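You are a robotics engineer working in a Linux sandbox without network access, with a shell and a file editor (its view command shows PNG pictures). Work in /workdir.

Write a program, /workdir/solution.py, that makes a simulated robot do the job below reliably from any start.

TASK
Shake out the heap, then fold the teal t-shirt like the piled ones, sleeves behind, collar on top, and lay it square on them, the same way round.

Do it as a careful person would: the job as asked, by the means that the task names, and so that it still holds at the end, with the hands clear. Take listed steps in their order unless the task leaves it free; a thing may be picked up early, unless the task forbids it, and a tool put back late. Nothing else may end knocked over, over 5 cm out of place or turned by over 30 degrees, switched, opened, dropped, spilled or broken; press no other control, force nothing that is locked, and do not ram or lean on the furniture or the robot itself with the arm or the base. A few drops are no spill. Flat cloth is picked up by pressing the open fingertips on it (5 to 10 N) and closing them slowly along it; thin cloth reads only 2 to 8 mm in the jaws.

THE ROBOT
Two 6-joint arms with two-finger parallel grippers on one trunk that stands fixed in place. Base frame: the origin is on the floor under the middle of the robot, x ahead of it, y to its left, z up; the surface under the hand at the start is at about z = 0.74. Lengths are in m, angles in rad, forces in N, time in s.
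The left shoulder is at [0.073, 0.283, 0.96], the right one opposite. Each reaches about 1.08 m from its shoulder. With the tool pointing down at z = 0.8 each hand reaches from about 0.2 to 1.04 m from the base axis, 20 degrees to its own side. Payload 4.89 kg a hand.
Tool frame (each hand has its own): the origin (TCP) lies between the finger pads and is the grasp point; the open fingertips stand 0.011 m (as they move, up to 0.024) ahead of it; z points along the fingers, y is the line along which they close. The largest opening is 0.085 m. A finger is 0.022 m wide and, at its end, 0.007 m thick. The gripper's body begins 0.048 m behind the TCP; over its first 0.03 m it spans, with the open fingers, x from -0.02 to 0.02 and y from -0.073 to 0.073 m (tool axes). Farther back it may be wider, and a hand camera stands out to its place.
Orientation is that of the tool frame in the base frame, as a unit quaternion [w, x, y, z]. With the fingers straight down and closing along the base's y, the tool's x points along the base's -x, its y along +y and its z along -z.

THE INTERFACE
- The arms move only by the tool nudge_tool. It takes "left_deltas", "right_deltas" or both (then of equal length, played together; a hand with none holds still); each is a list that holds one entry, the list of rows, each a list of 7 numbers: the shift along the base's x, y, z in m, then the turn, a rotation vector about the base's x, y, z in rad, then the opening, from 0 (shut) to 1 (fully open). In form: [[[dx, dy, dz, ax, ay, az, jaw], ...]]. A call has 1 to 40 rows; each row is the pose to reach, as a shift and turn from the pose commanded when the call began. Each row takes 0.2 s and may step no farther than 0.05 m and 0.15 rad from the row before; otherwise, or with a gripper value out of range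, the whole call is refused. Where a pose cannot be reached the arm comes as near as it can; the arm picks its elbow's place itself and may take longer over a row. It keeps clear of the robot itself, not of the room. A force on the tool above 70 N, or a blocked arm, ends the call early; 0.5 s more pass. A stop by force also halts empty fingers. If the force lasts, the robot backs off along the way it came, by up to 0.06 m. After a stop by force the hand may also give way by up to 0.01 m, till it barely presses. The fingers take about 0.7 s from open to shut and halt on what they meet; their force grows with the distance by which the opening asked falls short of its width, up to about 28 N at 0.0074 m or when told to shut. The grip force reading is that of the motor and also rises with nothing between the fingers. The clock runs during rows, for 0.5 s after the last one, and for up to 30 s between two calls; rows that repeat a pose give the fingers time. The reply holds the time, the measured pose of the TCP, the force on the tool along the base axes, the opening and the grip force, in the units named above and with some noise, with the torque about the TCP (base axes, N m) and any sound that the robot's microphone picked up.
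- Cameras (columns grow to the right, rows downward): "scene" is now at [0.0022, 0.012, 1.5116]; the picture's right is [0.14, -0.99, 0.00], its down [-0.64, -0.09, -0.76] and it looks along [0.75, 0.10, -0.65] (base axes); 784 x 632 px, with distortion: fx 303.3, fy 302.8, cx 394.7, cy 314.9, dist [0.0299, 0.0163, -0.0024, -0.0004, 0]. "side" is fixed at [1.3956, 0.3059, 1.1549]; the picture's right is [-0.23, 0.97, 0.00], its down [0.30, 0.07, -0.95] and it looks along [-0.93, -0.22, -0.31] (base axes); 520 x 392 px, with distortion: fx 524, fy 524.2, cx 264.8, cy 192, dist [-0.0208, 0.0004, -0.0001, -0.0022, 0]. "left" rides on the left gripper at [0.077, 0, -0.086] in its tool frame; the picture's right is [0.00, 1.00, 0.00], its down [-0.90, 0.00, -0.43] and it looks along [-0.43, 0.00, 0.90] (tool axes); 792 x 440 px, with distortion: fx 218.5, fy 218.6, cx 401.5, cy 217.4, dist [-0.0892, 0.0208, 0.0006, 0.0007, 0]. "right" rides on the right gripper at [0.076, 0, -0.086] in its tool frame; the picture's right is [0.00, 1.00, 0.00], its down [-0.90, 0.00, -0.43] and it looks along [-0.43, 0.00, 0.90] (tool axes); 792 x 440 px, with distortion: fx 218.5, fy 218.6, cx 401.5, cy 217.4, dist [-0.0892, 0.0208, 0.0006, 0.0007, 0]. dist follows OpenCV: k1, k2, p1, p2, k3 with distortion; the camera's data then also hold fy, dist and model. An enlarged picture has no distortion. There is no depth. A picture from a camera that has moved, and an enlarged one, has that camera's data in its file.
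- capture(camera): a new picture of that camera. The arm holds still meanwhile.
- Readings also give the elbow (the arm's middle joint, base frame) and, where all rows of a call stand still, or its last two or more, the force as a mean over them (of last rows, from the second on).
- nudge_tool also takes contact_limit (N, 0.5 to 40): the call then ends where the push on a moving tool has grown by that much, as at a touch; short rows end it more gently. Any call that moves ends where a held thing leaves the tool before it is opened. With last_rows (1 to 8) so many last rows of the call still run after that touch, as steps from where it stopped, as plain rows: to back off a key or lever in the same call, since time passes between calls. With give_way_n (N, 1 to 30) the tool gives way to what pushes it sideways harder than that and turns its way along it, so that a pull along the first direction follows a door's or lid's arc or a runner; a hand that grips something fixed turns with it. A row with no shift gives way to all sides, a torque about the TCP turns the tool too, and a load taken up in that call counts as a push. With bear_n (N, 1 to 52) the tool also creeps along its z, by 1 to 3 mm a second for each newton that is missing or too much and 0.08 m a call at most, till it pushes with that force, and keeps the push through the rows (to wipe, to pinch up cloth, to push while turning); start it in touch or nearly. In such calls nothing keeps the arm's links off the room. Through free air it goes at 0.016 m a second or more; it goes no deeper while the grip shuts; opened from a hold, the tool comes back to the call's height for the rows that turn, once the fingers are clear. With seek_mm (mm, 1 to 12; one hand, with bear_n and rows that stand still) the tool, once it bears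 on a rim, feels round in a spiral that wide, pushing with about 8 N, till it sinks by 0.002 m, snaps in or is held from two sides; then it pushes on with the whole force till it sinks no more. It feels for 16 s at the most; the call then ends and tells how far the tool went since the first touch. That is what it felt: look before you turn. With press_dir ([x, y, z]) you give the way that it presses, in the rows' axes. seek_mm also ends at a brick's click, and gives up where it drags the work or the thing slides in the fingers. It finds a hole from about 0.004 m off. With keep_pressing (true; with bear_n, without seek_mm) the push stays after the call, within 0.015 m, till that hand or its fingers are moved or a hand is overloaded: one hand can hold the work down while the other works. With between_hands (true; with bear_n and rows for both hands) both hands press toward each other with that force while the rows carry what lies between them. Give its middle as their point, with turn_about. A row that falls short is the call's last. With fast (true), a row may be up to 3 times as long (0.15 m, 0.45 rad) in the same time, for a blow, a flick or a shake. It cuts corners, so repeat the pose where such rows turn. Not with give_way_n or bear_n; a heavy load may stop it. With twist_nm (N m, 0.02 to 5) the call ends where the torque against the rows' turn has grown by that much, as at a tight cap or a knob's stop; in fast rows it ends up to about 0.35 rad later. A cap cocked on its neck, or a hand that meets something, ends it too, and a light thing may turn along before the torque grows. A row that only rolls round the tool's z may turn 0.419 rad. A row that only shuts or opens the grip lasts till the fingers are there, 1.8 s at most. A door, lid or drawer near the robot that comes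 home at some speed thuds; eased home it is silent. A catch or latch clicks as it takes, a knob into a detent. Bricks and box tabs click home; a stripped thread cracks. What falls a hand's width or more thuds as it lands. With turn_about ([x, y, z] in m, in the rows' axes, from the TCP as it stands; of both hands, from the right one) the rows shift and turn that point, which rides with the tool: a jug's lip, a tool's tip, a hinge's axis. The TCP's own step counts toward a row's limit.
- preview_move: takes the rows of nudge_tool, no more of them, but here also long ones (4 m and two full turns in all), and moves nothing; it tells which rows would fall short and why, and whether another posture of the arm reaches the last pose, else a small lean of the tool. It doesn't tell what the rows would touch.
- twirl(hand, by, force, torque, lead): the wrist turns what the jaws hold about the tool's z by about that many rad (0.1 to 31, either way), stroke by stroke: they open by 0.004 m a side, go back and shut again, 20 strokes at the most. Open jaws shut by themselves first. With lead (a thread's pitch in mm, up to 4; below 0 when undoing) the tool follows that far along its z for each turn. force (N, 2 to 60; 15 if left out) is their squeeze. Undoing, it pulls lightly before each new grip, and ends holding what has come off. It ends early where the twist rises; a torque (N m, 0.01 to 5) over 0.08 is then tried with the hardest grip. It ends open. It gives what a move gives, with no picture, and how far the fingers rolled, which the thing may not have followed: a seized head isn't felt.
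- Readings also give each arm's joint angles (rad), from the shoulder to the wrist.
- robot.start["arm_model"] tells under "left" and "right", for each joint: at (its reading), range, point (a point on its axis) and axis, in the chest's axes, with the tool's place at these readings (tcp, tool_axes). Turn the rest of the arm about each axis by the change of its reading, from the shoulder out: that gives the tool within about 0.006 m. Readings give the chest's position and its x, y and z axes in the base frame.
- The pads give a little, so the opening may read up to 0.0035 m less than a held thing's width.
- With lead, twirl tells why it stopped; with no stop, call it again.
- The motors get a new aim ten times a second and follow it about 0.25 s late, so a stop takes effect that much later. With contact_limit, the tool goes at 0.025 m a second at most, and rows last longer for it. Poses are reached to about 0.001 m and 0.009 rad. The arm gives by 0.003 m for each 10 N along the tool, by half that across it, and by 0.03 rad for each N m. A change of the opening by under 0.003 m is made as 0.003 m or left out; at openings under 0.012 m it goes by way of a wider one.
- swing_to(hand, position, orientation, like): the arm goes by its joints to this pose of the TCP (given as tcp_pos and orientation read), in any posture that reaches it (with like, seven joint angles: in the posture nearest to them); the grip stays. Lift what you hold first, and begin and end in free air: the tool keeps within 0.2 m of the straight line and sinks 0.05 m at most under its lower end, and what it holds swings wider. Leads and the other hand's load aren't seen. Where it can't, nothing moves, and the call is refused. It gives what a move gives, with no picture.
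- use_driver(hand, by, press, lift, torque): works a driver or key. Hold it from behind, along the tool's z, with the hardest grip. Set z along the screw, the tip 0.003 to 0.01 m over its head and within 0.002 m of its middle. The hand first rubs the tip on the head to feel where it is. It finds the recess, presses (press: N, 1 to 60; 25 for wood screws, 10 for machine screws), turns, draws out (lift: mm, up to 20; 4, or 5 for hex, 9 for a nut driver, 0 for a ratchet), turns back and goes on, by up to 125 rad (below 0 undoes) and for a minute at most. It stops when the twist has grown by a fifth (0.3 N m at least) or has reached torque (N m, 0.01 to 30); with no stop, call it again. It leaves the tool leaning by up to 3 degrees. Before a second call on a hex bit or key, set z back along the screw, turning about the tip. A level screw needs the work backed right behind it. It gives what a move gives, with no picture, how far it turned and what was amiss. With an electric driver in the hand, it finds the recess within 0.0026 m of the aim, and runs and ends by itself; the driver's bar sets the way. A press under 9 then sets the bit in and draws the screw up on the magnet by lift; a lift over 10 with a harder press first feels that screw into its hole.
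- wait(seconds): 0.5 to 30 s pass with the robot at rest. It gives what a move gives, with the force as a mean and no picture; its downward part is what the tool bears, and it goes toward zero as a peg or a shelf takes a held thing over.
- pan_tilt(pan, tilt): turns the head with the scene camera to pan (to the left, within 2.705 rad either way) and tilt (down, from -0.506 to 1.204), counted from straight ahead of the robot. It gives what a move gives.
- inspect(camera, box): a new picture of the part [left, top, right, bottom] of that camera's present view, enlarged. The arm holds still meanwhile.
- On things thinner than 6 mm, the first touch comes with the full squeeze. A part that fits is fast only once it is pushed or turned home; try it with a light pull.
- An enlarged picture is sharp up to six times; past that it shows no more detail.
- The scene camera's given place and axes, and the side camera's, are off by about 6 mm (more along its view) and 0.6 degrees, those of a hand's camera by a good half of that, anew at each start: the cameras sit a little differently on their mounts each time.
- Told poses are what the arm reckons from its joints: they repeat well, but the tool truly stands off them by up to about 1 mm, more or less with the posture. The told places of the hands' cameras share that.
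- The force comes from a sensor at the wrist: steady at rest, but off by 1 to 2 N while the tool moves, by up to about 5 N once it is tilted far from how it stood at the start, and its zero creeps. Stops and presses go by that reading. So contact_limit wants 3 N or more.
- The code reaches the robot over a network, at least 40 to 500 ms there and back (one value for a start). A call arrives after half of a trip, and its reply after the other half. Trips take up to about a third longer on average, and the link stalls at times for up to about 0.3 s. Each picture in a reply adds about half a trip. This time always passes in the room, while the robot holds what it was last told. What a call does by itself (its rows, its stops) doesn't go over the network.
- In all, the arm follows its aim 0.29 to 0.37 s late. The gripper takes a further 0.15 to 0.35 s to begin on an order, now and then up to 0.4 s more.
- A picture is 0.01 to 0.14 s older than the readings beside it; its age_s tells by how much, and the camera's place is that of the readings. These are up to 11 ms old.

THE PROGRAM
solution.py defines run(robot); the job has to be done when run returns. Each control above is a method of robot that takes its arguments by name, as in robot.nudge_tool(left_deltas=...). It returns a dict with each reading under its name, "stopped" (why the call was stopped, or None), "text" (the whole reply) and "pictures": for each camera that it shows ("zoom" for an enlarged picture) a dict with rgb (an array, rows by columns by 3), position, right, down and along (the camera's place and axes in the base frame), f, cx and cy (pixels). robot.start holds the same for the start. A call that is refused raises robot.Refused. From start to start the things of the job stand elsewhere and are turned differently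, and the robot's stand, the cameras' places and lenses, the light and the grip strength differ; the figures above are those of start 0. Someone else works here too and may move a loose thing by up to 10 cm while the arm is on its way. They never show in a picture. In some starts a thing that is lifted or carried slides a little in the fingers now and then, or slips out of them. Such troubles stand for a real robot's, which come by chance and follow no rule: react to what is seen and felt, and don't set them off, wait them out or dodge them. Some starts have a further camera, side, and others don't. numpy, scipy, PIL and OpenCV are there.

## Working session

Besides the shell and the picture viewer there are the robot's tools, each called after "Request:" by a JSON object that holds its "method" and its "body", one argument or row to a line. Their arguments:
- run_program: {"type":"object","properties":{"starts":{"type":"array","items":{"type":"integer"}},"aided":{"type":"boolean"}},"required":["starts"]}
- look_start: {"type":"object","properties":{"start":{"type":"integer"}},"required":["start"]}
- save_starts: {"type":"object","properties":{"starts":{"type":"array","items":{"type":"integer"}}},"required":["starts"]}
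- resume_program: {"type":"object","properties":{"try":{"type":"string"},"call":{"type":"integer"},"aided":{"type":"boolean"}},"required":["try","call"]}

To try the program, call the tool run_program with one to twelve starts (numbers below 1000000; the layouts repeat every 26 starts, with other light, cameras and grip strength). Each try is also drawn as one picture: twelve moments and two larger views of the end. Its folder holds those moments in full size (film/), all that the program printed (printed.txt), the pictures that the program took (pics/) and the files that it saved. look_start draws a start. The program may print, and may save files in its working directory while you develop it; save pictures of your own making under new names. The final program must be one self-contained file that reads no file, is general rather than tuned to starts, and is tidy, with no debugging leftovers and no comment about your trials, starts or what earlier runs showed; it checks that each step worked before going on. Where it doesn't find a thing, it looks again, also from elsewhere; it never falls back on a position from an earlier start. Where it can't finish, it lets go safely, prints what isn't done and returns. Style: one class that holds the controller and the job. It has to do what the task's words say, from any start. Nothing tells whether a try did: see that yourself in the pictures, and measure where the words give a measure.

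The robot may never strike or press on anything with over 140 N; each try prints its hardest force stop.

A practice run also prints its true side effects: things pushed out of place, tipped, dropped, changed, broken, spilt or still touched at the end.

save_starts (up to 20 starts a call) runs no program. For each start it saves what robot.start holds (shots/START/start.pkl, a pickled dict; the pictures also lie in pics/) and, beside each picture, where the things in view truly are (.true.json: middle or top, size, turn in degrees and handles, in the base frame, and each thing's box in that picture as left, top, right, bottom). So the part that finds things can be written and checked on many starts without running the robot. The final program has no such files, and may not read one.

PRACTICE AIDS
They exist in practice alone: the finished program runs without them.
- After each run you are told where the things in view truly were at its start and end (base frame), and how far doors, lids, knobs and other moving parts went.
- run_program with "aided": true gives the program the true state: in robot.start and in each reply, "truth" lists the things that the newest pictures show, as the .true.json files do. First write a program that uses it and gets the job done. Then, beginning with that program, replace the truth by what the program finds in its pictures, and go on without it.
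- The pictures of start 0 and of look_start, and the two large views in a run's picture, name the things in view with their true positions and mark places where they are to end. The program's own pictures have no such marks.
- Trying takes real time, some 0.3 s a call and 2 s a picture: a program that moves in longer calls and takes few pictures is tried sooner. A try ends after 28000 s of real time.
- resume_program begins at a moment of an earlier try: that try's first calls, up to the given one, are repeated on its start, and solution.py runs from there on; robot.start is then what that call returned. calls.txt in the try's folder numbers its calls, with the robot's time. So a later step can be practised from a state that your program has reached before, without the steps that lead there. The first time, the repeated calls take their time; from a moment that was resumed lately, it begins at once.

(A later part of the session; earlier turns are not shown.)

```bash
cd /workdir; sed -n 1,480p dev/core.py
```

```text
"""Shakes out a heaped t-shirt, folds it like the piled ones and lays it on them."""

import re
from contextlib import suppress
from itertools import combinations, islice

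import cv2
import numpy as np
from scipy import ndimage, optimize
from scipy.spatial.distance import cdist
from scipy.spatial.transform import Rotation

HANDS = ("left", "right")
OTHER = {"left": "right", "right": "left"}
SIDE = {"left": 1, "right": -1}
UP = np.array([0.0, 0.0, 1.0])
DOWN = Rotation.from_quat([0, 1, 0, 0])

# The map of the table: size of a cell, place of the first cell, number of cells along x and y.
CELL = 0.0025
ORIGIN = np.array([0.1, -1.1])
GRID = (540, 900)

# The flat t-shirt, from the middle of its neck: x to the side, y toward the collar.
SLEEVE = np.array([0.272, -0.108])
HEM = np.array([0.172, -0.45])
HALF_OUTLINE = np.array([(0, 0), (0.04, 0.002), (0.055, 0.012), (0.072, -0.003), (0.15, -0.032), SLEEVE,
                         (0.222, -0.19), (0.175, -0.175), HEM, (0, HEM[1])])
OUTLINE = np.vstack([HALF_OUTLINE, HALF_OUTLINE[-2:0:-1] * [-1, 1]])
BODY = OUTLINE.clip([-HEM[0], -1], [HEM[0], 1])
PRINT = np.array([0.0, -0.165])
MIDDLE = np.array([0.0, -0.2])

SPLAY = 0.35  # how far two hands that work close together lean apart
CORNER_JAW = 0.35  # narrow enough to pinch up only the top layer
FOLD_JAW = 0.6  # wide enough to pinch up all layers
FIRM = 0.00095  # cloth that reads thinner in the jaws is caught by too little
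FLING = 0.29  # the stroke that swings hanging cloth ahead

# Where the shirt is held and folded, from its middle line or its collar.
SLEEVE_ROOTS = (0.18, 0.15, 0.21)
HEM_GRIP = HEM + [-0.016, 0.016]
STRIP_WIDTHS = np.array([0.186, 0.2])  # at the shoulders and at the hem; the shoulders spread when the strip hangs
HALF_STRIP = STRIP_WIDTHS.mean() / 2
FOLD_GRIPS = np.array([(0.099, -0.03), (0.1, -0.435)])
HALF_SPANS = (0.057, 0.065, 0.074)  # wider only if the arms need it, for the side folds then open more easily
TOP_HALF = 0.255

# Laying the shirt over its far side.
ROLL = 0.003  # cloth that the roll of the fold takes up
OVERRUN = 0.04  # how far the hands go past that fold
SLANT = 0.02  # how much farther at one end than at the other, as the sleeve lands first
PULL = 0.01  # the last pull, which takes out the slack

PILE_RIM = np.array([0.013, 0.008])  # the rounded edges of a folded shirt beyond its flat top, ends and sides
TIME_ALLOWED = 1000.0
TIME_TO_REFOLD = 250.0


def unit(v):
    v = np.asarray(v, float)
    return v / max(norm(v), 1e-9)


def heading(a):
    return np.array([np.cos(a), np.sin(a)])


def angle_of(v):
    return np.arctan2(v[1], v[0])


def across(v):
    return np.array([-v[1], v[0]])


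def axes_at(a):
    return np.array([heading(a), across(heading(a))])


def wrap(a, period=2 * np.pi):
    return (a + period / 2) % period - period / 2


def norm(v):
    return np.sqrt(np.square(v).sum(-1))


class ShirtFolder:
    """A pose is [x, y, z, yaw, lean x, lean y, jaw]; the lean is the fingers' tilt from straight down."""

    def __init__(self, robot):
        self.robot = robot
        self.state = robot.start
        self.table_z = 0.74
        self.jaw = {h: 1.0 for h in HANDS}
        self.arms = {h: self.read_arm(h) for h in HANDS}
        self.cells = np.stack(np.meshgrid(*map(np.arange, GRID), indexing="ij"), -1) * CELL + ORIGIN
        self.pattern = self.signed_distance(self.fill(OUTLINE + self.cells[GRID[0] // 2, GRID[1] // 2]))
        self.pictures = {}
        self.troubles = (RuntimeError, ValueError, IndexError, robot.Refused)
        self.chance = np.random.default_rng(0)
        self.pile = None
        self.known_sites = {}
        self.stage = "heap"
        self.crease = None
        self.grabs = 0
        self.restarts = 0
        self.spreads = 0
        self.strips = 0
        self.packets = 0

    # ------------------------------------------------------------------ the arms

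    def read_arm(self, hand):
        model = self.state["arm_model"][hand]
        point = np.array(model["point"])
        normal = np.array(model["axis"][1])

        def span(a, b):
            d = point[b] - point[a]
            return norm(d - normal * (d @ normal))

        return dict(base=point[0] + self.state["chest position"], upper=span(1, 3), fore=span(3, 4),
                    offset=(point[5] - point[0]) @ normal, wrist=abs((point[6] - point[5]) @ model["axis"][5]),
                    tool=abs((model["tcp"] - point[5]) @ model["axis"][6]))

    @staticmethod
    def rotation(pose):
        return Rotation.from_rotvec([pose[5], -pose[4], 0]) * Rotation.from_rotvec([0, 0, pose[3]]) * DOWN

    def bearing(self, hand, xy):
        """The direction in which the arm points when its hand is over xy."""
        arm = self.arms[hand]
        d = np.asarray(xy)[:2] - arm["base"][:2]
        return angle_of(d) - np.arcsin(arm["offset"] / max(norm(d), abs(arm["offset"])))

    def pose(self, hand):
        w, x, y, z = self.state[hand + "_orientation"]
        turn = Rotation.from_quat([x, y, z, w])
        axis = turn.apply(UP)
        lean = unit(axis[:2]) * np.arccos(np.clip(-axis[2], -1, 1))
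        yaw = (Rotation.from_rotvec([lean[1], -lean[0], 0]).inv() * turn * DOWN.inv()).as_rotvec()[2]
        position = np.array(self.state[hand + "_tcp_pos"])
        ahead = self.bearing(hand, position - axis * self.arms[hand]["tool"])
        return np.array([*position, ahead + wrap(yaw - ahead), *lean, self.jaw[hand]])

    def posture(self, hand, pose):
        """The tool's axes at a pose, the normal of the arm's plane, the way of its last link, and its wrist."""
        arm = self.arms[hand]
        cos, sin = heading(pose[3])
        tx, ty, tz = (cv2.Rodrigues(np.array([pose[5], -pose[4], 0]))[0] @ [[-cos, -sin, 0], [-sin, cos, 0], [0, 0, -1]]).T
        flange = pose[:3] - arm["tool"] * tz
        cos, sin = heading(self.bearing(hand, flange))
        normal = np.array([-sin, cos, 0])
        link = unit([-tz[2] * cos, -tz[2] * sin, tz[0] * cos + tz[1] * sin])
        return tx, ty, tz, normal, link, flange - arm["wrist"] * link - arm["offset"] * normal

    def spare(self, hand, pose):
        """The reach to spare at a pose; below 0 if there is none."""
        arm = self.arms[hand]
        tx, ty, tz, normal, link, wrist = self.posture(hand, pose)
        radial = -across(normal)
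        return min(arm["upper"] + arm["fore"] - 0.012 - norm(wrist - arm["base"]), (wrist - arm["base"])[:2] @ radial - 0.12,
                   0.92 - abs(tz @ normal), 2.98 - max(abs(np.arctan2(link @ ty, -link @ tx)), abs(pose[3] - angle_of(radial))))

    def balls(self, hand, pose):
        """Balls that fill the arm's links at a pose."""
        arm = self.arms[hand]
        tx, ty, tz, normal, link, wrist = self.posture(hand, pose)
        tcp, base, upper, fore = pose[:3], arm["base"], arm["upper"], arm["fore"]
        flange, side, radial = tcp - arm["tool"] * tz, arm["offset"] * normal, np.append(-across(normal), 0)
        length = norm(wrist - base)
        bend = np.arccos(np.clip((upper ** 2 + length ** 2 - fore ** 2) / (2 * upper * length), -1, 1))
        rise = np.arctan2((wrist - base)[2], (wrist - base) @ radial) + bend
        elbow = base + upper * (np.cos(rise) * radial + np.sin(rise) * UP)
        spread = (0.03 + 0.025 * pose[6]) * ty
        tips = (0.004 + 0.0425 * pose[6]) * ty
        links = [(base, base + 1.25 * side, 0.07), (base + side, elbow + side, 0.062),
                 (elbow + 1.25 * side, elbow, 0.07), (elbow, wrist, 0.052),
                 (wrist - 0.1 * side, wrist + side, 0.05), (wrist + side - 0.02 * link, flange, 0.05),
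                 (flange - 0.015 * tz, tcp - 0.088 * tz, 0.044),
                 (tcp - 0.08 * tz, tcp + 0.077 * tx - 0.086 * tz, 0.025)]
        for sign in (1, -1):
            links += [(tcp - 0.1 * tz + 0.4 * sign * spread, tcp - 0.05 * tz + sign * spread, 0.024),
                      (tcp - 0.04 * tz + sign * tips, tcp + 0.005 * tz + sign * tips, 0.014)]
        a, b, radius = map(np.array, zip(*links))
        centres = a[:, None] + np.arange(8)[:, None] / 7 * (b - a)[:, None]
        return np.column_stack([centres.reshape(-1, 3), np.repeat(radius, 8)])

    def clearance(self, poses):
        """The gap between the two arms; a hand without a pose is taken where it is."""
        a, b = (self.balls(h, poses[h] if h in poses else self.pose(h)) for h in HANDS)
        return (cdist(a[:, :3], b[:, :3]) - a[:, None, 3] - b[None, :, 3]).min()

    def aim(self, hand, xy, height, yaw=None, lean=(0, 0), jaw=None):
        """A pose at a height over the table, leaning outward by as much more as the arm's reach needs."""
        ahead = self.bearing(hand, xy)
        yaw = ahead if yaw is None else np.clip(yaw, ahead - 2.85, ahead + 2.85)
        outward = unit(xy - self.arms[hand]["base"][:2])
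        jaw = self.jaw[hand] if jaw is None else jaw
        best = None
        for more in np.arange(0, min(1.35, 0.6 + 4 * height) - outward @ lean, 0.05).tolist() or [0]:
            pose = np.array([*xy, self.table_z + height, yaw, *(lean + outward * more), jaw])
            spare = self.spare(hand, pose)
            if spare > 0.005:
                return pose
            if best is None or spare > best[0] + 1e-3:
                best = spare, pose
        return best[1]

    @staticmethod
    def raised(pose, by, jaw=None):
        return np.array([pose[0], pose[1], pose[2] + by, *pose[3:6], pose[6] if jaw is None else jaw])

    # -------------------------------------------------------------------- moving

    def call(self, name, **arguments):
        try:
            reply = getattr(self.robot, name)(**arguments)
        except self.robot.Refused:
            self.state = self.robot.wait(seconds=0.5)
            raise
        if "left_tcp_pos" in reply:
            self.state = reply
        return reply

    def route(self, legs, start=None):
        """Turns legs (goals by hand, speed in m/s, least number of rows) into one pose a row for each hand."""
        here = dict(start or {h: self.pose(h) for h in HANDS if any(h in leg[0] for leg in legs)})
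        paths = {h: [] for h in here}
        for goals, speed, *least in legs:
            steps = {h: goals[h] - here[h] if h in goals else np.zeros(7) for h in here}
            rate = np.clip(speed * 0.56, 0.12, 0.38)
            rows = max(max(norm(d[:3]) / (0.2 * speed), norm(d[3:6]) / rate) for d in steps.values())
            rows = max(int(np.ceil(rows - 1e-6)), 1, *least)
            for h, step in steps.items():
                paths[h] += [here[h] + step * (k + 1) / rows for k in range(rows)]
                here[h] = here[h] + step
        return paths

    def gap_on(self, legs, start=None):
        """The least gap between the arms along the legs."""
        paths = self.route([(leg[0], 0.6) for leg in legs], start)
        return min(self.clearance(dict(zip(paths, poses))) for poses in zip(*paths.values()))

    def transit(self, goals):
        """Legs that take empty hands to their goals; one after the other, or by a wider way, if the arms would meet."""
        ways = [[goals]]
        for hand in goals if len(goals) == 2 else ():
            other = OTHER[hand]
            ways += [[{hand: goals[hand]}, goals], [{other: self.aside(other, goals[hand])}, {hand: goals[hand]}, goals]]
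        ways = [[(poses, 0.6, 2) for poses in way] for way in ways]
        enough = min(0.03, self.clearance(goals) - 0.008)
        return next((way for way in ways if self.gap_on(way) > enough), None) or max(ways, key=self.gap_on)

    def move(self, *legs, **options):
        """Plays the legs; raises RuntimeError if the robot stops them unasked or stays well short of them."""
        if any(leg[1] > 0.22 for leg in legs):
            options["fast"] = True
        paths = {hand: np.array(path) for hand, path in self.route(legs).items()}
        done, count = 0, max(map(len, paths.values()))
        while done < count:
            for hand, path in paths.items():
                start = self.pose(hand)
                rows, turn = [], np.zeros(3)
                for pose in path[done:done + 40]:
                    short = (self.rotation(pose) * self.rotation(start).inv()).as_rotvec()
                    turn = min((short, short - 2 * np.pi * unit(short)), key=lambda t: norm(t - turn))
                    rows.append(np.r_[pose[:3] - start[:3], turn, np.clip(pose[6], 0, 1)].tolist())
                options[hand + "_deltas"] = [rows]
            reply = self.call("nudge_tool", **options)
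            cut = re.search(r"row (\d+)", reply["text"]) if reply["stopped"] or "out of reach" in reply["text"] else None
            done += int(cut[1]) if cut else len(rows)
            self.jaw.update({hand: path[done - 1, 6] for hand, path in paths.items()})
            if reply["stopped"]:
                if "contact_limit" in options:
                    return
                raise RuntimeError(reply["stopped"])
            if cut:
                if max(norm(self.pose(hand)[:3] - path[done - 1, :3]) for hand, path in paths.items()) > 0.04:
                    raise RuntimeError("a hand could not reach its place")
                return self.move(*[({h: p[k] for h, p in paths.items()}, 0.7 if "fast" in options else 0.22) for k in range(done, count)],
                                 **{k: v for k, v in options.items() if "deltas" not in k}) if done < count else None

    # ------------------------------------------------------------------- the map

    @staticmethod
    def to_cell(xy):
        return (np.asarray(xy)[..., :2] - ORIGIN) / CELL

    def sample(self, layer, xy):
        i, j = np.moveaxis(np.round(self.to_cell(xy)).astype(int), -1, 0)
        return layer[i.clip(0, GRID[0] - 1), j.clip(0, GRID[1] - 1)]

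    def fill(self, polygon):
        mask = np.zeros(GRID, np.uint8)
        cv2.fillPoly(mask, [np.round(self.to_cell(polygon)[:, ::-1] * 8).astype(np.int32)], 1, shift=3)
        return mask > 0

    @staticmethod
    def distance_from(mask):
        return cv2.distanceTransform((~mask).astype(np.uint8), cv2.DIST_L2, 5) * CELL

    def signed_distance(self, mask):
        return self.distance_from(mask) - self.distance_from(~mask) + np.where(mask, CELL / 2, -CELL / 2)

    @staticmethod
    def morph(mask, operation, size):
        return cv2.morphologyEx(mask.astype(np.uint8), operation,
                                cv2.getStructuringElement(cv2.MORPH_ELLIPSE, (size, size))) > 0

    @staticmethod
    def blobs(mask, least):
        """The connected parts of a mask that have at least this area, holes filled, the largest first."""
        outlines = cv2.findContours(mask.astype(np.uint8), cv2.RETR_EXTERNAL, cv2.CHAIN_APPROX_NONE)[0]
        return [cv2.drawContours(np.zeros(GRID, np.uint8), [o], -1, 1, -1) > 0
                for o in sorted(outlines, key=cv2.contourArea, reverse=True) if cv2.contourArea(o) * CELL ** 2 >= least]

    @staticmethod
    def rim(mask):
        outlines = cv2.findContours(mask.astype(np.uint8), cv2.RETR_EXTERNAL, cv2.CHAIN_APPROX_NONE)[0]
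        return max(outlines, key=len)[:, 0, ::-1] * CELL + ORIGIN

    def hull(self, mask):
        return self.fill(cv2.convexHull(self.rim(mask).astype(np.float32))[:, 0])

    # -------------------------------------------------------------------- seeing

    @staticmethod
    def project(picture, points):
        d = points - picture["position"]
        depth = d @ picture["along"]
        safe = np.maximum(depth, 0.005)
        x, y = d @ picture["right"] / safe, d @ picture["down"] / safe
        k1, k2, p1, p2, k3 = picture.get("dist", np.zeros(5))
        r2 = np.minimum(x * x + y * y, 5.0)
        gain = 1 + r2 * (k1 + r2 * (k2 + r2 * k3))
        u = x * gain + 2 * p1 * x * y + p2 * (r2 + 2 * x * x)
        v = y * gain + 2 * p2 * x * y + p1 * (r2 + 2 * y * y)
        return picture["f"] * u + picture["cx"], picture.get("fy", picture["f"]) * v + picture["cy"], depth

    def photo(self, camera):
        return self.with_arms(self.call("capture", camera=camera)["pictures"][camera])

    def with_arms(self, picture):
        """Adds to a picture the mask of what the arms hide in it."""
        hidden = np.zeros(picture["rgb"].shape[:2], np.uint8)
        cos, sin = heading(np.linspace(0, 2 * np.pi, 12, endpoint=False))[..., None]
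        balls = np.vstack([self.balls(h, self.pose(h)) for h in HANDS])
        sight = balls[:, :3] - picture["position"]
        a = np.cross(sight, [0.3, 0.5, 0.8])
        b = np.cross(sight, a)
        rings = cos * (a / (norm(a)[:, None] + 1e-9))[:, None] + sin * (b / (norm(b)[:, None] + 1e-9))[:, None]
        spots = np.stack(self.project(picture, balls[:, None, :3] + 1.15 * balls[:, None, 3:] * rings), -1)
        for link, distance in zip(spots.reshape(-1, 8, 12, 3), norm(sight).reshape(-1, 8)):
            for k in range(7 if distance.min() > 0.03 else 0):
                outline = link[k:k + 2].reshape(-1, 3)
                outline = outline[outline[:, 2] > 0.006, :2].clip(-3000, 3000).astype(np.int32)
                if len(outline) > 2:
                    cv2.fillConvexPoly(hidden, cv2.convexHull(outline), 1)
        return dict(picture, hidden=cv2.dilate(hidden, np.ones((7, 7), np.uint8)))

    def from_above(self, picture, z):
        """The picture laid on the level z: its colours in the map's cells, and which cells it shows."""
        nodes = self.cells[::4, ::4] + 1.5 * CELL
        fields = self.project(picture, np.dstack([nodes, np.full(nodes.shape[:2], z)]))
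        u, v, depth = (cv2.resize(f.astype(np.float32), GRID[::-1]) for f in fields)
        colours = cv2.remap(picture["rgb"], u, v, cv2.INTER_LINEAR)
        hidden = cv2.remap(picture["hidden"], u, v, cv2.INTER_NEAREST, borderValue=1)
        return cv2.GaussianBlur(colours.astype(np.float32), (0, 0), 0.7), (hidden == 0) & (depth > 0.02)

    @staticmethod
    def is_teal(colours):
        r, g, b = np.moveaxis(colours + 1, -1, 0)
        return (g > 1.12 * r + 1) & (b > 0.85 * r + 1) & (g > 0.97 * b)

    def chart(self, z):
        """Where the newest pictures show teal cloth on the level z, and where the red band of its print."""
        shown, bare, teal, red = (np.zeros(GRID, bool) for _ in range(4))
        for camera, picture in self.pictures.items():
            colours, seen = self.from_above(picture, z)
            if camera == "scene":
                seen &= ~shown
            cloth = seen & self.is_teal(colours)
            lit = seen & ~cloth & (colours[..., 0] > 35)
            near = lit & (self.distance_from(self.morph(cloth, cv2.MORPH_OPEN, 7)) < 0.1)
            if near.sum() > 200:
                redness = colours[..., 0] / (colours[..., 1] + 1)
                red |= near & (redness > 1.17 * np.median(redness[near]))
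            bare |= lit
            teal |= cloth
            shown |= seen
        return self.morph(self.morph(teal & ~bare, cv2.MORPH_OPEN, 3), cv2.MORPH_CLOSE, 3), red

    def print_in(self, outline, teal, red):
        """The gaps in the teal inside an outline that are the print: enclosed by cloth, or with the red band."""
        gaps, count = ndimage.label(self.morph(outline & ~teal, cv2.MORPH_OPEN, 3))
        inner = self.morph(outline, cv2.MORPH_ERODE, 3)
        labels = np.arange(1, count + 1)
        size, banded, exposed = (ndimage.sum_labels(m, gaps, labels) for m in (gaps > 0, red, ~inner))
        return np.isin(gaps, labels[(size > 30) & ((banded > 12) | (exposed == 0))])

    def lookout(self, hand, spot, height):
        """A pose from which the hand's camera looks down on a spot."""
        base = self.arms[hand]["base"][:2]
        spot = base + unit(spot - base) * max(norm(spot - base), 0.36)
        for back in np.arange(0, 1.0, 0.02):
            xy = spot + unit(base - spot) * back
            lean = unit(spot - xy) * min(0.7, 0.8 * np.arctan2(back, height))
            pose = np.array([*xy, self.table_z + height, self.bearing(hand, xy), *lean, 1.0])
            if self.spare(hand, pose) > 0.01:
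                break
        return pose

    def aside(self, hand, *poses):
        """A pose for an idle hand that keeps it clear of these poses of the other one."""
        for turn in np.arange(-0.2, 1.3, 0.15):
            pose = self.lookout(hand, self.arms[hand]["base"][:2] + 0.55 * heading(SIDE[hand] * turn), 0.4)
            if min(self.clearance({hand: pose, OTHER[hand]: p}) for p in poses) > 0.12:
                break
        return pose

    def look(self, spot, hands=HANDS, apart=0.15, height=0.4):
        """Brings the free hands over a spot and takes pictures with their cameras and the head's."""
        side = across(unit(spot))
        for more in np.arange(0, 0.5, 0.03):
            poses = {h: self.lookout(h, spot + side * SIDE[h] * (apart + more), height) for h in hands}
            if self.clearance(poses) > 0.05:
                break
        self.move(*self.transit(poses))
        self.pictures = {camera: self.photo(camera) for camera in (*hands, "scene")}

    # ----------------------------------------------------------- table and pile

    def find_table(self, picture, things):
        """Grows a rectangle from the things on the table out to where the wood ends; maps the free wood."""
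        colours, seen = self.from_above(picture, self.table_z)
        gap = self.distance_from(things)
        seen &= gap > 0.015
        tone = np.log(cv2.GaussianBlur(colours, (0, 0), 0.8) + 8)
        wood = np.median(tone[seen & (gap < 0.1)], axis=0)
        grey = tone.mean(-1)
        tint = np.abs(tone[..., 0] - tone[..., 1] - wood[0] + wood[1])
        near = self.morph(seen & (gap < 0.3), cv2.MORPH_ERODE, 7) & (np.abs(cv2.blur(grey, (9, 9)) - wood.mean()) < 0.4)
        slope = (cv2.Sobel(grey, cv2.CV_32F, 0, 1) + 1j * cv2.Sobel(grey, cv2.CV_32F, 1, 0))[near]
        axes = axes_at(np.angle(np.sum(np.minimum(np.abs(slope), 0.5) ** 2 * np.exp(4j * np.angle(slope)))) / 4)
        middle = self.cells[things].mean(0) @ axes.T
        limits = np.array([middle - 0.15, middle + 0.15]).T
        other = (tint > 0.1) | (np.abs(grey - wood.mean()) > 0.55)
        for axis, end in [(0, 0), (0, 1), (1, 0), (1, 1)] * 3:
            out = middle[axis] + (2 * end - 1) * np.arange(0.0, 1.3, 0.005)
            along = np.linspace(limits[1 - axis, 0] + 0.02, limits[1 - axis, 1] - 0.02, 60)
            spots = out[:, None, None] * axes[axis] + along[None, :, None] * axes[1 - axis]
            inside = ((self.to_cell(spots) >= 0) & (self.to_cell(spots) < GRID)).all(-1)
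            known = self.sample(seen, spots) & inside
            known = known[4:] & known[:-4]
            level = self.sample(grey, spots)
            change = (np.abs(level[4:] - level[:-4]) > 0.13) | self.sample(other, spots)[4:]
            edge = ((change & known).sum(1) > 0.6 * known.sum(1)) & (known.sum(1) >= 8)
            edge = ndimage.minimum_filter1d(edge, 3, origin=-1) | ~inside[4:].any(1)
            limits[axis, end] = out[np.argmax(edge) + 3] if edge.any() else out[-1]
        local = self.cells @ axes.T
        self.table = np.minimum(local - limits[:, 0], limits[:, 1] - local).min(-1)
        self.clutter = self.morph(seen & (gap > 0.06) & (self.table > 0.02) & (tint > 0.2), cv2.MORPH_OPEN, 7)

    def box_of(self, mask, motif):
        """The rectangle round a folded shirt: its middle, width, length and the direction of its collar."""
        (y, x), _, degrees = cv2.minAreaRect((self.rim(mask)[:, ::-1] * 1000).astype(np.float32))
        mark = self.cells[motif].mean(0)
        away = np.array([x, y]) / 1000 - mark
        turn = angle_of(away) + wrap(-np.radians(degrees) - angle_of(away), np.pi / 2)
        local = self.cells[mask] @ axes_at(turn).T
        low, high = np.percentile(local, [2, 98], axis=0)
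        length, width = (high - low) / 0.96
        return dict(middle=(low + high) / 2 @ axes_at(turn), width=width, length=length, turn=turn, mark=mark,
                    filled=mask.sum() * CELL ** 2 / (width * length))

    def find_pile(self, z, near=None, within=True):
        """The well-filled teal rectangle with a print on it, on the level z."""
```

```bash
cd /workdir; sed -n 480,800p dev/core.py
```

```text
        """The well-filled teal rectangle with a print on it, on the level z."""
        teal, red = self.chart(z)
        boxes = []
        for blob in self.blobs(teal & within, 0.02):
            hull = self.hull(blob)
            motif = self.print_in(self.morph(hull, cv2.MORPH_ERODE, 5), teal, red)
            if motif.sum() * CELL ** 2 > 0.002:
                boxes.append(self.box_of(blob | motif | self.morph(motif, cv2.MORPH_DILATE, 7) & hull, motif))
        boxes = [b for b in boxes if b["filled"] > 0.88 and 0.75 < b["width"] / b["length"] < 1.15 and b["length"] < 0.33
                 and (near is None or norm(b["middle"] - near) < 0.16)]
        return dict(max(boxes, key=lambda b: b["filled"]), z=z) if boxes else None

    def level_of(self, middle, low, high):
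        """The height at which the two hands' cameras agree best on the print near a place."""
        window = norm(self.cells - middle) < 0.12

        def mismatch(z):
            views = [self.from_above(self.pictures[h], z) for h in HANDS]
            both = window & views[0][1] & views[1][1]
            return -np.corrcoef(*(colours[both, 0] for colours, _ in views))[0, 1] if both.sum() > 500 else 1.0

        return optimize.minimize_scalar(mismatch, bounds=(low, high), method="bounded", options=dict(xatol=0.001)).x

    def feel_top(self, xy, guess):
        """The height of the pile, by a light touch."""
        hand = min(HANDS, key=lambda h: norm(xy - self.arms[h]["base"][:2]))
        above = self.aim(hand, xy, guess - self.table_z + 0.05, jaw=0.0)
        self.move(*self.transit({hand: self.raised(above, 0.1), OTHER[hand]: self.aside(OTHER[hand], above)}), ({hand: above}, 0.3))
        self.move(({hand: self.raised(above, -0.05)}, 0.012), contact_limit=3.0)
        top = self.pose(hand)[2] - 0.023
        self.move(({hand: self.raised(above, 0.12)}, 0.5))
        return top

    def outline_of(self, box, margin=0.0):
        corners = np.array([[1, 1], [1, -1], [-1, -1], [-1, 1]]) * (np.array([box["length"], box["width"]]) / 2 + margin)
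        return box["middle"] + corners @ axes_at(box["turn"])

    def set_pile(self, pile):
        if self.pile is None or norm(pile["middle"] - self.pile["middle"]) > 0.01:
            self.known_sites = {}
        self.pile = pile
        self.off_pile = self.signed_distance(self.fill(self.outline_of(pile)))
        self.room = np.minimum(np.minimum(self.table, self.off_pile), self.distance_from(self.clutter) - 0.05)

    def measure_pile(self, near, top=None):
        """Looks closely at the pile; feels for its height if that is not known."""
        for apart in (0.13, 0.2, 0.28):
            self.look(near, apart=apart, height=0.17 + apart)
            top = top or self.feel_top(near, self.level_of(near, self.table_z + 0.01, self.table_z + 0.12))
            pile = self.find_pile(top - 0.01, near)
            if pile:
                return self.set_pile(dict(pile, top=top))
            touched = self.pile and self.find_pile(top - 0.01, near, self.off_pile < 0.01)
            if touched and norm(touched["mark"] - self.pile["mark"]) < 0.012:
                return None
        raise RuntimeError("the pile is not in sight")

    def track_pile(self):
        """Follows the pile if the newest pictures show that it was moved."""
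        pile = self.find_pile(self.pile["top"] - 0.01, self.pile["middle"])
        if pile and norm(pile["middle"] - self.pile["middle"]) > 0.03:
            self.set_pile(dict(self.pile, middle=pile["middle"], turn=pile["turn"], mark=pile["mark"]))

    def teal_things(self, picture, near, within):
        colours, seen = self.from_above(picture, self.table_z)
        teal = self.is_teal(colours) & seen & (norm(self.cells - near) < within)
        return np.any([np.zeros(GRID, bool), *self.blobs(teal, 0.006)[:2]], axis=0)

    def survey(self):
        """Finds the table, the pile and the heap, turning the head and looking again if need be."""
        for pan in (None, 0.0, -0.6, 0.6):
            if pan is not None:
                self.call("pan_tilt", pan=pan, tilt=0.8)
            things = self.teal_things(self.photo("scene"), (0, 0), 1.3)
            if not things.any():
                continue
            self.spot = self.cells[things].mean(0)
            self.look(self.spot, apart=0.2 if pan is None else 0.12 + 0.3 * abs(pan))
            things |= self.teal_things(self.pictures["scene"], self.spot, 0.45)
            pile = self.find_pile(self.table_z + 0.035)
            if pile:
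                self.find_table(self.pictures["scene"], things)
                self.measure_pile(pile["middle"])
                heap = things & (self.off_pile > 0.05)
                if heap.any():
                    self.spot = self.cells[heap].mean(0)
                return
        raise RuntimeError("the pile is not in sight")

    # ----------------------------------------------------------------- the shirt

    def find_shirt(self):
        """The shirt on the table and its print, from the newest pictures."""
        teal, red = self.chart(self.table_z + 0.004)
        teal &= (self.table > 0.004) & (self.off_pile > 0.015) & ~self.clutter
        parts = self.blobs(self.morph(teal, cv2.MORPH_CLOSE, 25), 0.006)
        if not parts:
            return None
        motif = self.print_in(parts[0], teal, red)
        mask = self.blobs(self.morph(parts[0] & teal | motif, cv2.MORPH_CLOSE, 5), 0)[0]
        self.spot = self.cells[mask].mean(0)
        return mask, motif & mask

    def locate(self):
        """Looks for the shirt where it should be, then over the rest of the table."""
        for spot in (self.spot, *(0.65 * heading(a) for a in (0.0, 0.6, -0.6))):
            self.look(spot)
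            self.track_pile()
            shirt = self.find_shirt()
            if shirt and norm(self.spot - spot) > 0.15:
                self.look(self.spot)
                shirt = self.find_shirt()
            if shirt:
                return shirt
        return None

    def off_pattern(self, local):
        """How far points, given in the shirt's own axes, lie outside its flat outline."""
        at = np.moveaxis(local / CELL + np.array(GRID) // 2, -1, 0)
        return ndimage.map_coordinates(self.pattern, at, order=1, mode="nearest")

    def fit(self, mask, motif):
        """Lays the flat outline over the shirt so that it covers it and explains most of its rim."""
        def some(points, count):
            return points[np.linspace(0, len(points) - 1, min(count, len(points))).astype(int)]

        printed = motif.sum() * CELL ** 2 > 0.0006
        rim, body = some(self.rim(mask), 120), some(self.cells[mask], 60)
        marks = some(self.cells[motif], 20 * printed)
        points = np.vstack([rim, body, marks])

        def misfit(places, blur):
            places = np.atleast_2d(places)
            d = points - places[:, None, :2]
            cos, sin = heading(places[:, 2:])
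            local = np.stack([d[..., 0] * cos + d[..., 1] * sin, d[..., 1] * cos - d[..., 0] * sin], -1) + MIDDLE
            off = self.off_pattern(local[:, :len(rim) + len(body)])
            cost = np.clip(off / 0.03, 0, 1).mean(1) - np.exp(-0.5 * (off[:, :len(rim)] / blur) ** 2).mean(1)
            if printed:
                cost += 0.3 * np.clip(norm(local[:, -len(marks):] - PRINT) / 0.06 - 1, 0, 1).mean(1)
            return cost

        shifts = np.arange(-0.12, 0.121, 0.03)
        places = np.stack(np.meshgrid(shifts, shifts, np.arange(0, 2 * np.pi, np.pi / 18)), -1).reshape(-1, 3)
        places[:, :2] += body.mean(0)
        steps = np.vstack([np.zeros(3), np.diag([0.015, 0.015, 0.08])])

        def refine(place, blur):
            return optimize.minimize(lambda p: misfit(p, blur)[0], place, method="Nelder-Mead",
                                     options=dict(initial_simplex=place + steps, xatol=1e-3, fatol=1e-3))

        best = min((refine(p, 0.012) for p in places[np.argsort(misfit(places, 0.022))[:8]]), key=lambda r: r.fun)
        best = refine(best.x, 0.007)
        axes = axes_at(best.x[2])
        origin = best.x[:2] - MIDDLE @ axes
        from_chest = (self.cells[motif] - origin) @ axes.T - PRINT
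        on_chest = from_chest[norm(from_chest) < 0.085]
        off = self.off_pattern((rim - origin) @ axes.T)
        return dict(origin=origin, axes=axes, explained=(np.abs(off) < 0.015).mean(), outside=(off > 0.025).mean(),
                    open=mask[self.fill(origin + OUTLINE @ axes)].mean(), body=mask[self.fill(origin + BODY @ axes)].mean(),
                    front=len(on_chest) * CELL ** 2 > 0.0005,
                    print_aside=on_chest[:, 0].mean() if len(on_chest) * CELL ** 2 > 0.0066 else None)

    def corner_grip(self, mask, corner, depth=0.022):
        """Where to pinch the cloth at a point of its rim, and the direction in which to close the fingers."""
        points = self.cells[mask]
        inward = unit(points[norm(points - corner) < 0.06].mean(0) - corner)
        return corner + depth * inward, angle_of(inward) + np.pi / 2

    def edge_grip(self, mask, fit, x, top):
        """A grip just inside the shirt's top or bottom edge, at x from its middle, if that edge lies where it should."""
        outward = 1 if top else -1
        edge = np.interp(abs(x), *HALF_OUTLINE[:6].T) if top else HEM[1]
        steps = np.arange(-0.07, 0.05, 0.001)
        line = fit["origin"] + np.c_[np.full(len(steps), x), edge + outward * steps] @ fit["axes"]
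        end = np.argmin(self.sample(mask, line))
        if abs(steps[end]) > 0.025:
            return None
        return line[end - 17], angle_of(fit["axes"][0]), np.array([x if fit["front"] else -x, edge - outward * 0.015])

    def cloth_share(self, mask, xy, radius):
        i, j = np.round(self.to_cell(xy)).astype(int)
        window = np.s_[max(i - 25, 0):i + 26, max(j - 25, 0):j + 26]
        return mask[window][norm(self.cells[window] - xy) < radius].mean()

    def likeness(self, rim, fit, point, found, radius):
        """How much of the flat shirt's edge round one of its points is matched by the rim round where it was found."""
        edge = self.rim(self.fill(fit["origin"] + OUTLINE @ fit["axes"])) - (fit["origin"] + point @ fit["axes"])
        return (norm(edge[norm(edge) < radius][:, None] + found - rim).min(1) < 0.012).mean()

    def free_corners(self, mask, fit, within):
        """The sleeve tips and hem corners that stand out of the rim, with their likeness to the flat shirt's."""
        rim = self.rim(mask)
        found = {}
        for kind, place, outward in (("sleeve", SLEEVE, (1, 0.1)), ("hem", HEM, (0.7, -0.7))):
            for side in (1, -1):
                expected = fit["origin"] + place * [side, 1] @ fit["axes"]
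                near = rim[norm(rim - expected) < within + 0.02]
                if len(near):
                    corner = near[np.argmax(near @ (np.multiply(outward, [side, 1]) @ fit["axes"]))]
                    if norm(corner - expected) < within and self.cloth_share(mask, corner, 0.04) < 0.42:
                        found[kind, side] = corner, self.likeness(rim, fit, place * [side, 1], corner, 0.1)
        return found

    def off_crease(self, xy):
        """How far a point is from the line along which the hands last held the shirt; a fold may run there."""
        if self.crease is None:
            return 0.15
        return abs((xy - self.crease[0]) @ across(unit(self.crease[1] - self.crease[0])))

    def as_strip(self, mask, motif):
        """The measures of the shirt if it lies print up with both sides folded under."""
        if motif.sum() * CELL ** 2 < 0.003:
            return None
        along = np.linalg.eigh(np.cov(self.cells[mask].T))[1][:, 1]
        mark = self.cells[motif].mean(0)
        along *= np.sign((mark - self.cells[mask].mean(0)) @ along)
        axes = np.array([along, across(along)])
        local = (self.rim(mask) - mark) @ axes.T
        hem, collar = np.percentile(local[:, 0], [3, 99])
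        if not (0.36 < collar - hem < 0.52 and 0.1 < collar < 0.23):
            return None
        edges, ragged = {}, {}
        for side in (1, -1):
            edge = local[(local[:, 1] * side > 0.03) & (local[:, 0] > hem + 0.025) & (local[:, 0] < collar - 0.055)]
            if len(edge) < 50:
                return None
            edges[side] = np.polyfit(*edge.T, 1)
            ragged[side] = np.abs(edge[:, 1] - np.polyval(edges[side], edge[:, 0])).max()
        widths = np.polyval(edges[1] - edges[-1], [collar - 0.04, hem + 0.02])
        if widths.mean() > 0.29:
            return None
        return dict(mark=mark, axes=axes, collar=collar, hem=hem, edges=edges, widths=widths, ragged=ragged,
                    offset=-np.polyval(edges[1] + edges[-1], 0) / 2)

    def wrinkles(self, region, z):
        """How much the shading of the teal cloth varies over short distances in a region."""
        ripples = []
        for hand in HANDS:
            colours, seen = self.from_above(self.pictures[hand], z)
            cloth = self.morph(seen & self.is_teal(colours), cv2.MORPH_ERODE, 5)
            layers = np.dstack([np.log(colours[..., 1] + 5) * cloth, cloth])
            fine, coarse = (cv2.GaussianBlur(layers, (0, 0), blur)[self.morph(cloth, cv2.MORPH_ERODE, 3) & region] for blur in (0.8, 4))
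            ripples += list(fine[:, 0] / fine[:, 1] - coarse[:, 0] / coarse[:, 1])
        return np.std(ripples) if ripples else np.inf

    def on_pile(self, strip):
        """How the shirt lies on the pile; None if it does not lie there with its print up.

        Along and across the pile: the shift of its middle, and how far it juts over each of the two edges.
        """
        pile, axes = self.pile, axes_at(self.pile["turn"])
        self.look(pile["middle"], apart=0.13, height=0.3)
        stacks = [b for b in self.blobs(self.morph(self.chart(pile["top"] + 0.008)[0], cv2.MORPH_OPEN, 5), 0.01)
                  if (b & (self.off_pile < 0)).any()]
        if not stacks:
            return None
        motif = self.print_in(self.morph(self.hull(stacks[0]), cv2.MORPH_ERODE, 5), *self.chart(pile["top"] + 0.02))
        if motif.sum() * CELL ** 2 < 0.004:
            return None
        rim, body = ((p - pile["middle"]) @ axes.T for p in (self.rim(stacks[0]), self.cells[stacks[0]]))
        ends = np.array([rim.max(0), -rim.min(0)])
        low, high = np.percentile(body, [2, 98], axis=0)
        marks = (self.cells[motif] - pile["middle"]) @ axes.T
        mark = marks.mean(0)
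        neck = 3 * marks[marks[:, 0] > mark[0] + 0.025, 1].mean() - 2 * mark[1]
        return dict(shift=mark + [strip["collar"] - TOP_HALF / 2, -strip["offset"]],
                    jut=ends - np.array([pile["length"], pile["width"]]) / 2 - PILE_RIM,
                    sticking_out=(ends - np.array([high, -low]) - 0.02 * (high - low)).max(),
                    aside=np.array([mark[1], neck]) - (low[1] + high[1]) / 2, neck=np.array([mark[0] + strip["collar"], neck]),
                    wrinkles=self.wrinkles((self.off_pile < -0.025) & ((self.cells - pile["middle"]) @ axes[0] > -0.02), pile["top"] + 0.02))

    # ------------------------------------------------------------------ pinching

    def pinch_pose(self, hand, xy, closing, jaw, slack, level=0.0, turn=0.0, lean=(0, 0)):
        """The cost and pose for both fingertips on the cloth round xy, closing about along a direction."""
        ahead = self.bearing(hand, xy)
        options = [(np.inf, None)]
        for twist in sorted(np.linspace(-slack, slack, 2 * int(slack / 0.15) + 1), key=abs):
            yaw = ahead - turn / 2 + wrap(closing + twist - np.pi / 2 - ahead + turn / 2, np.pi)
            fingers = xy + np.outer([-1, 0, 1], across(heading(yaw))) * 0.055 * jaw
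            if level < 0.02 and self.sample(self.off_pile, fingers).min() < 0.025:
                continue
            outward = heading(yaw) * np.sign(np.cos(yaw - ahead))
            for tilt in np.arange(outward @ lean, min(0.56, options[-1][0] - 0.3 * abs(twist)), 0.05):
                height = level + (0.024 - 0.013 * jaw ** 2.4) * np.cos(tilt) + 0.011 * abs(np.sin(tilt))
                pose = np.array([*(xy - outward * 0.012 * tilt), self.table_z + height, yaw, *(outward * tilt), jaw])
                if min(self.spare(hand, self.raised(pose, by)) for by in (0, 0.07)) > 0:
                    options.append((0.3 * abs(twist) + tilt, pose))
                    break
        return options[-1]

    def pinch(self, poses):
        """Presses the open fingertips on the cloth and closes them slowly along it; an empty other hand makes way."""
        def at(height):
            return {h: self.raised(p, height) for h, p in poses.items()}

        idle = {h: self.aside(h, *poses.values()) for h in HANDS if h not in poses and not self.holds(h)}
        self.move(*self.transit({**at(0.08), **idle}), (at(0.02), 0.3), (at(0.003), 0.1))
        here = {h: self.pose(h) for h in poses}
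        rows = int(2 + 7 * max(p[6] for p in poses.values()))
        legs = [(here, 0.1, 2)]
        for k in range(1, rows + 3):
            sway, share = 0.001 * (k % 2), max(0, 1 - k / rows)
            legs.append(({h: np.r_[p[:2] + sway * heading(p[3]), p[2:6], p[6] * share] for h, p in here.items()}, 0.1))
        self.move(*legs, bear_n=7.0)

    def rim_pose(self, hand, mask, place, level=0.0, depth=0.022, jaw=CORNER_JAW):
        return self.pinch_pose(hand, *self.corner_grip(mask, place, depth), jaw, 1.5, level)[1]

    def pinch_rim(self, hand, mask, place, level=0.0):
        """Pinches the cloth just inside its rim; if it is missed, again farther in and with wider jaws.

        Every second new beginning pinches farther in at once, where the fingers meet the top layer alone.
        """
        first = 0.042 if self.restarts and self.restarts % 2 == 0 else 0.022
        for depth, jaw in ((first, CORNER_JAW), (0.034, 0.5), (0.046, 0.7)):
            pose = self.rim_pose(hand, mask, place, level, depth, jaw)
            if pose is not None:
                self.pinch({hand: pose})
                if self.holds(hand, FIRM):
```

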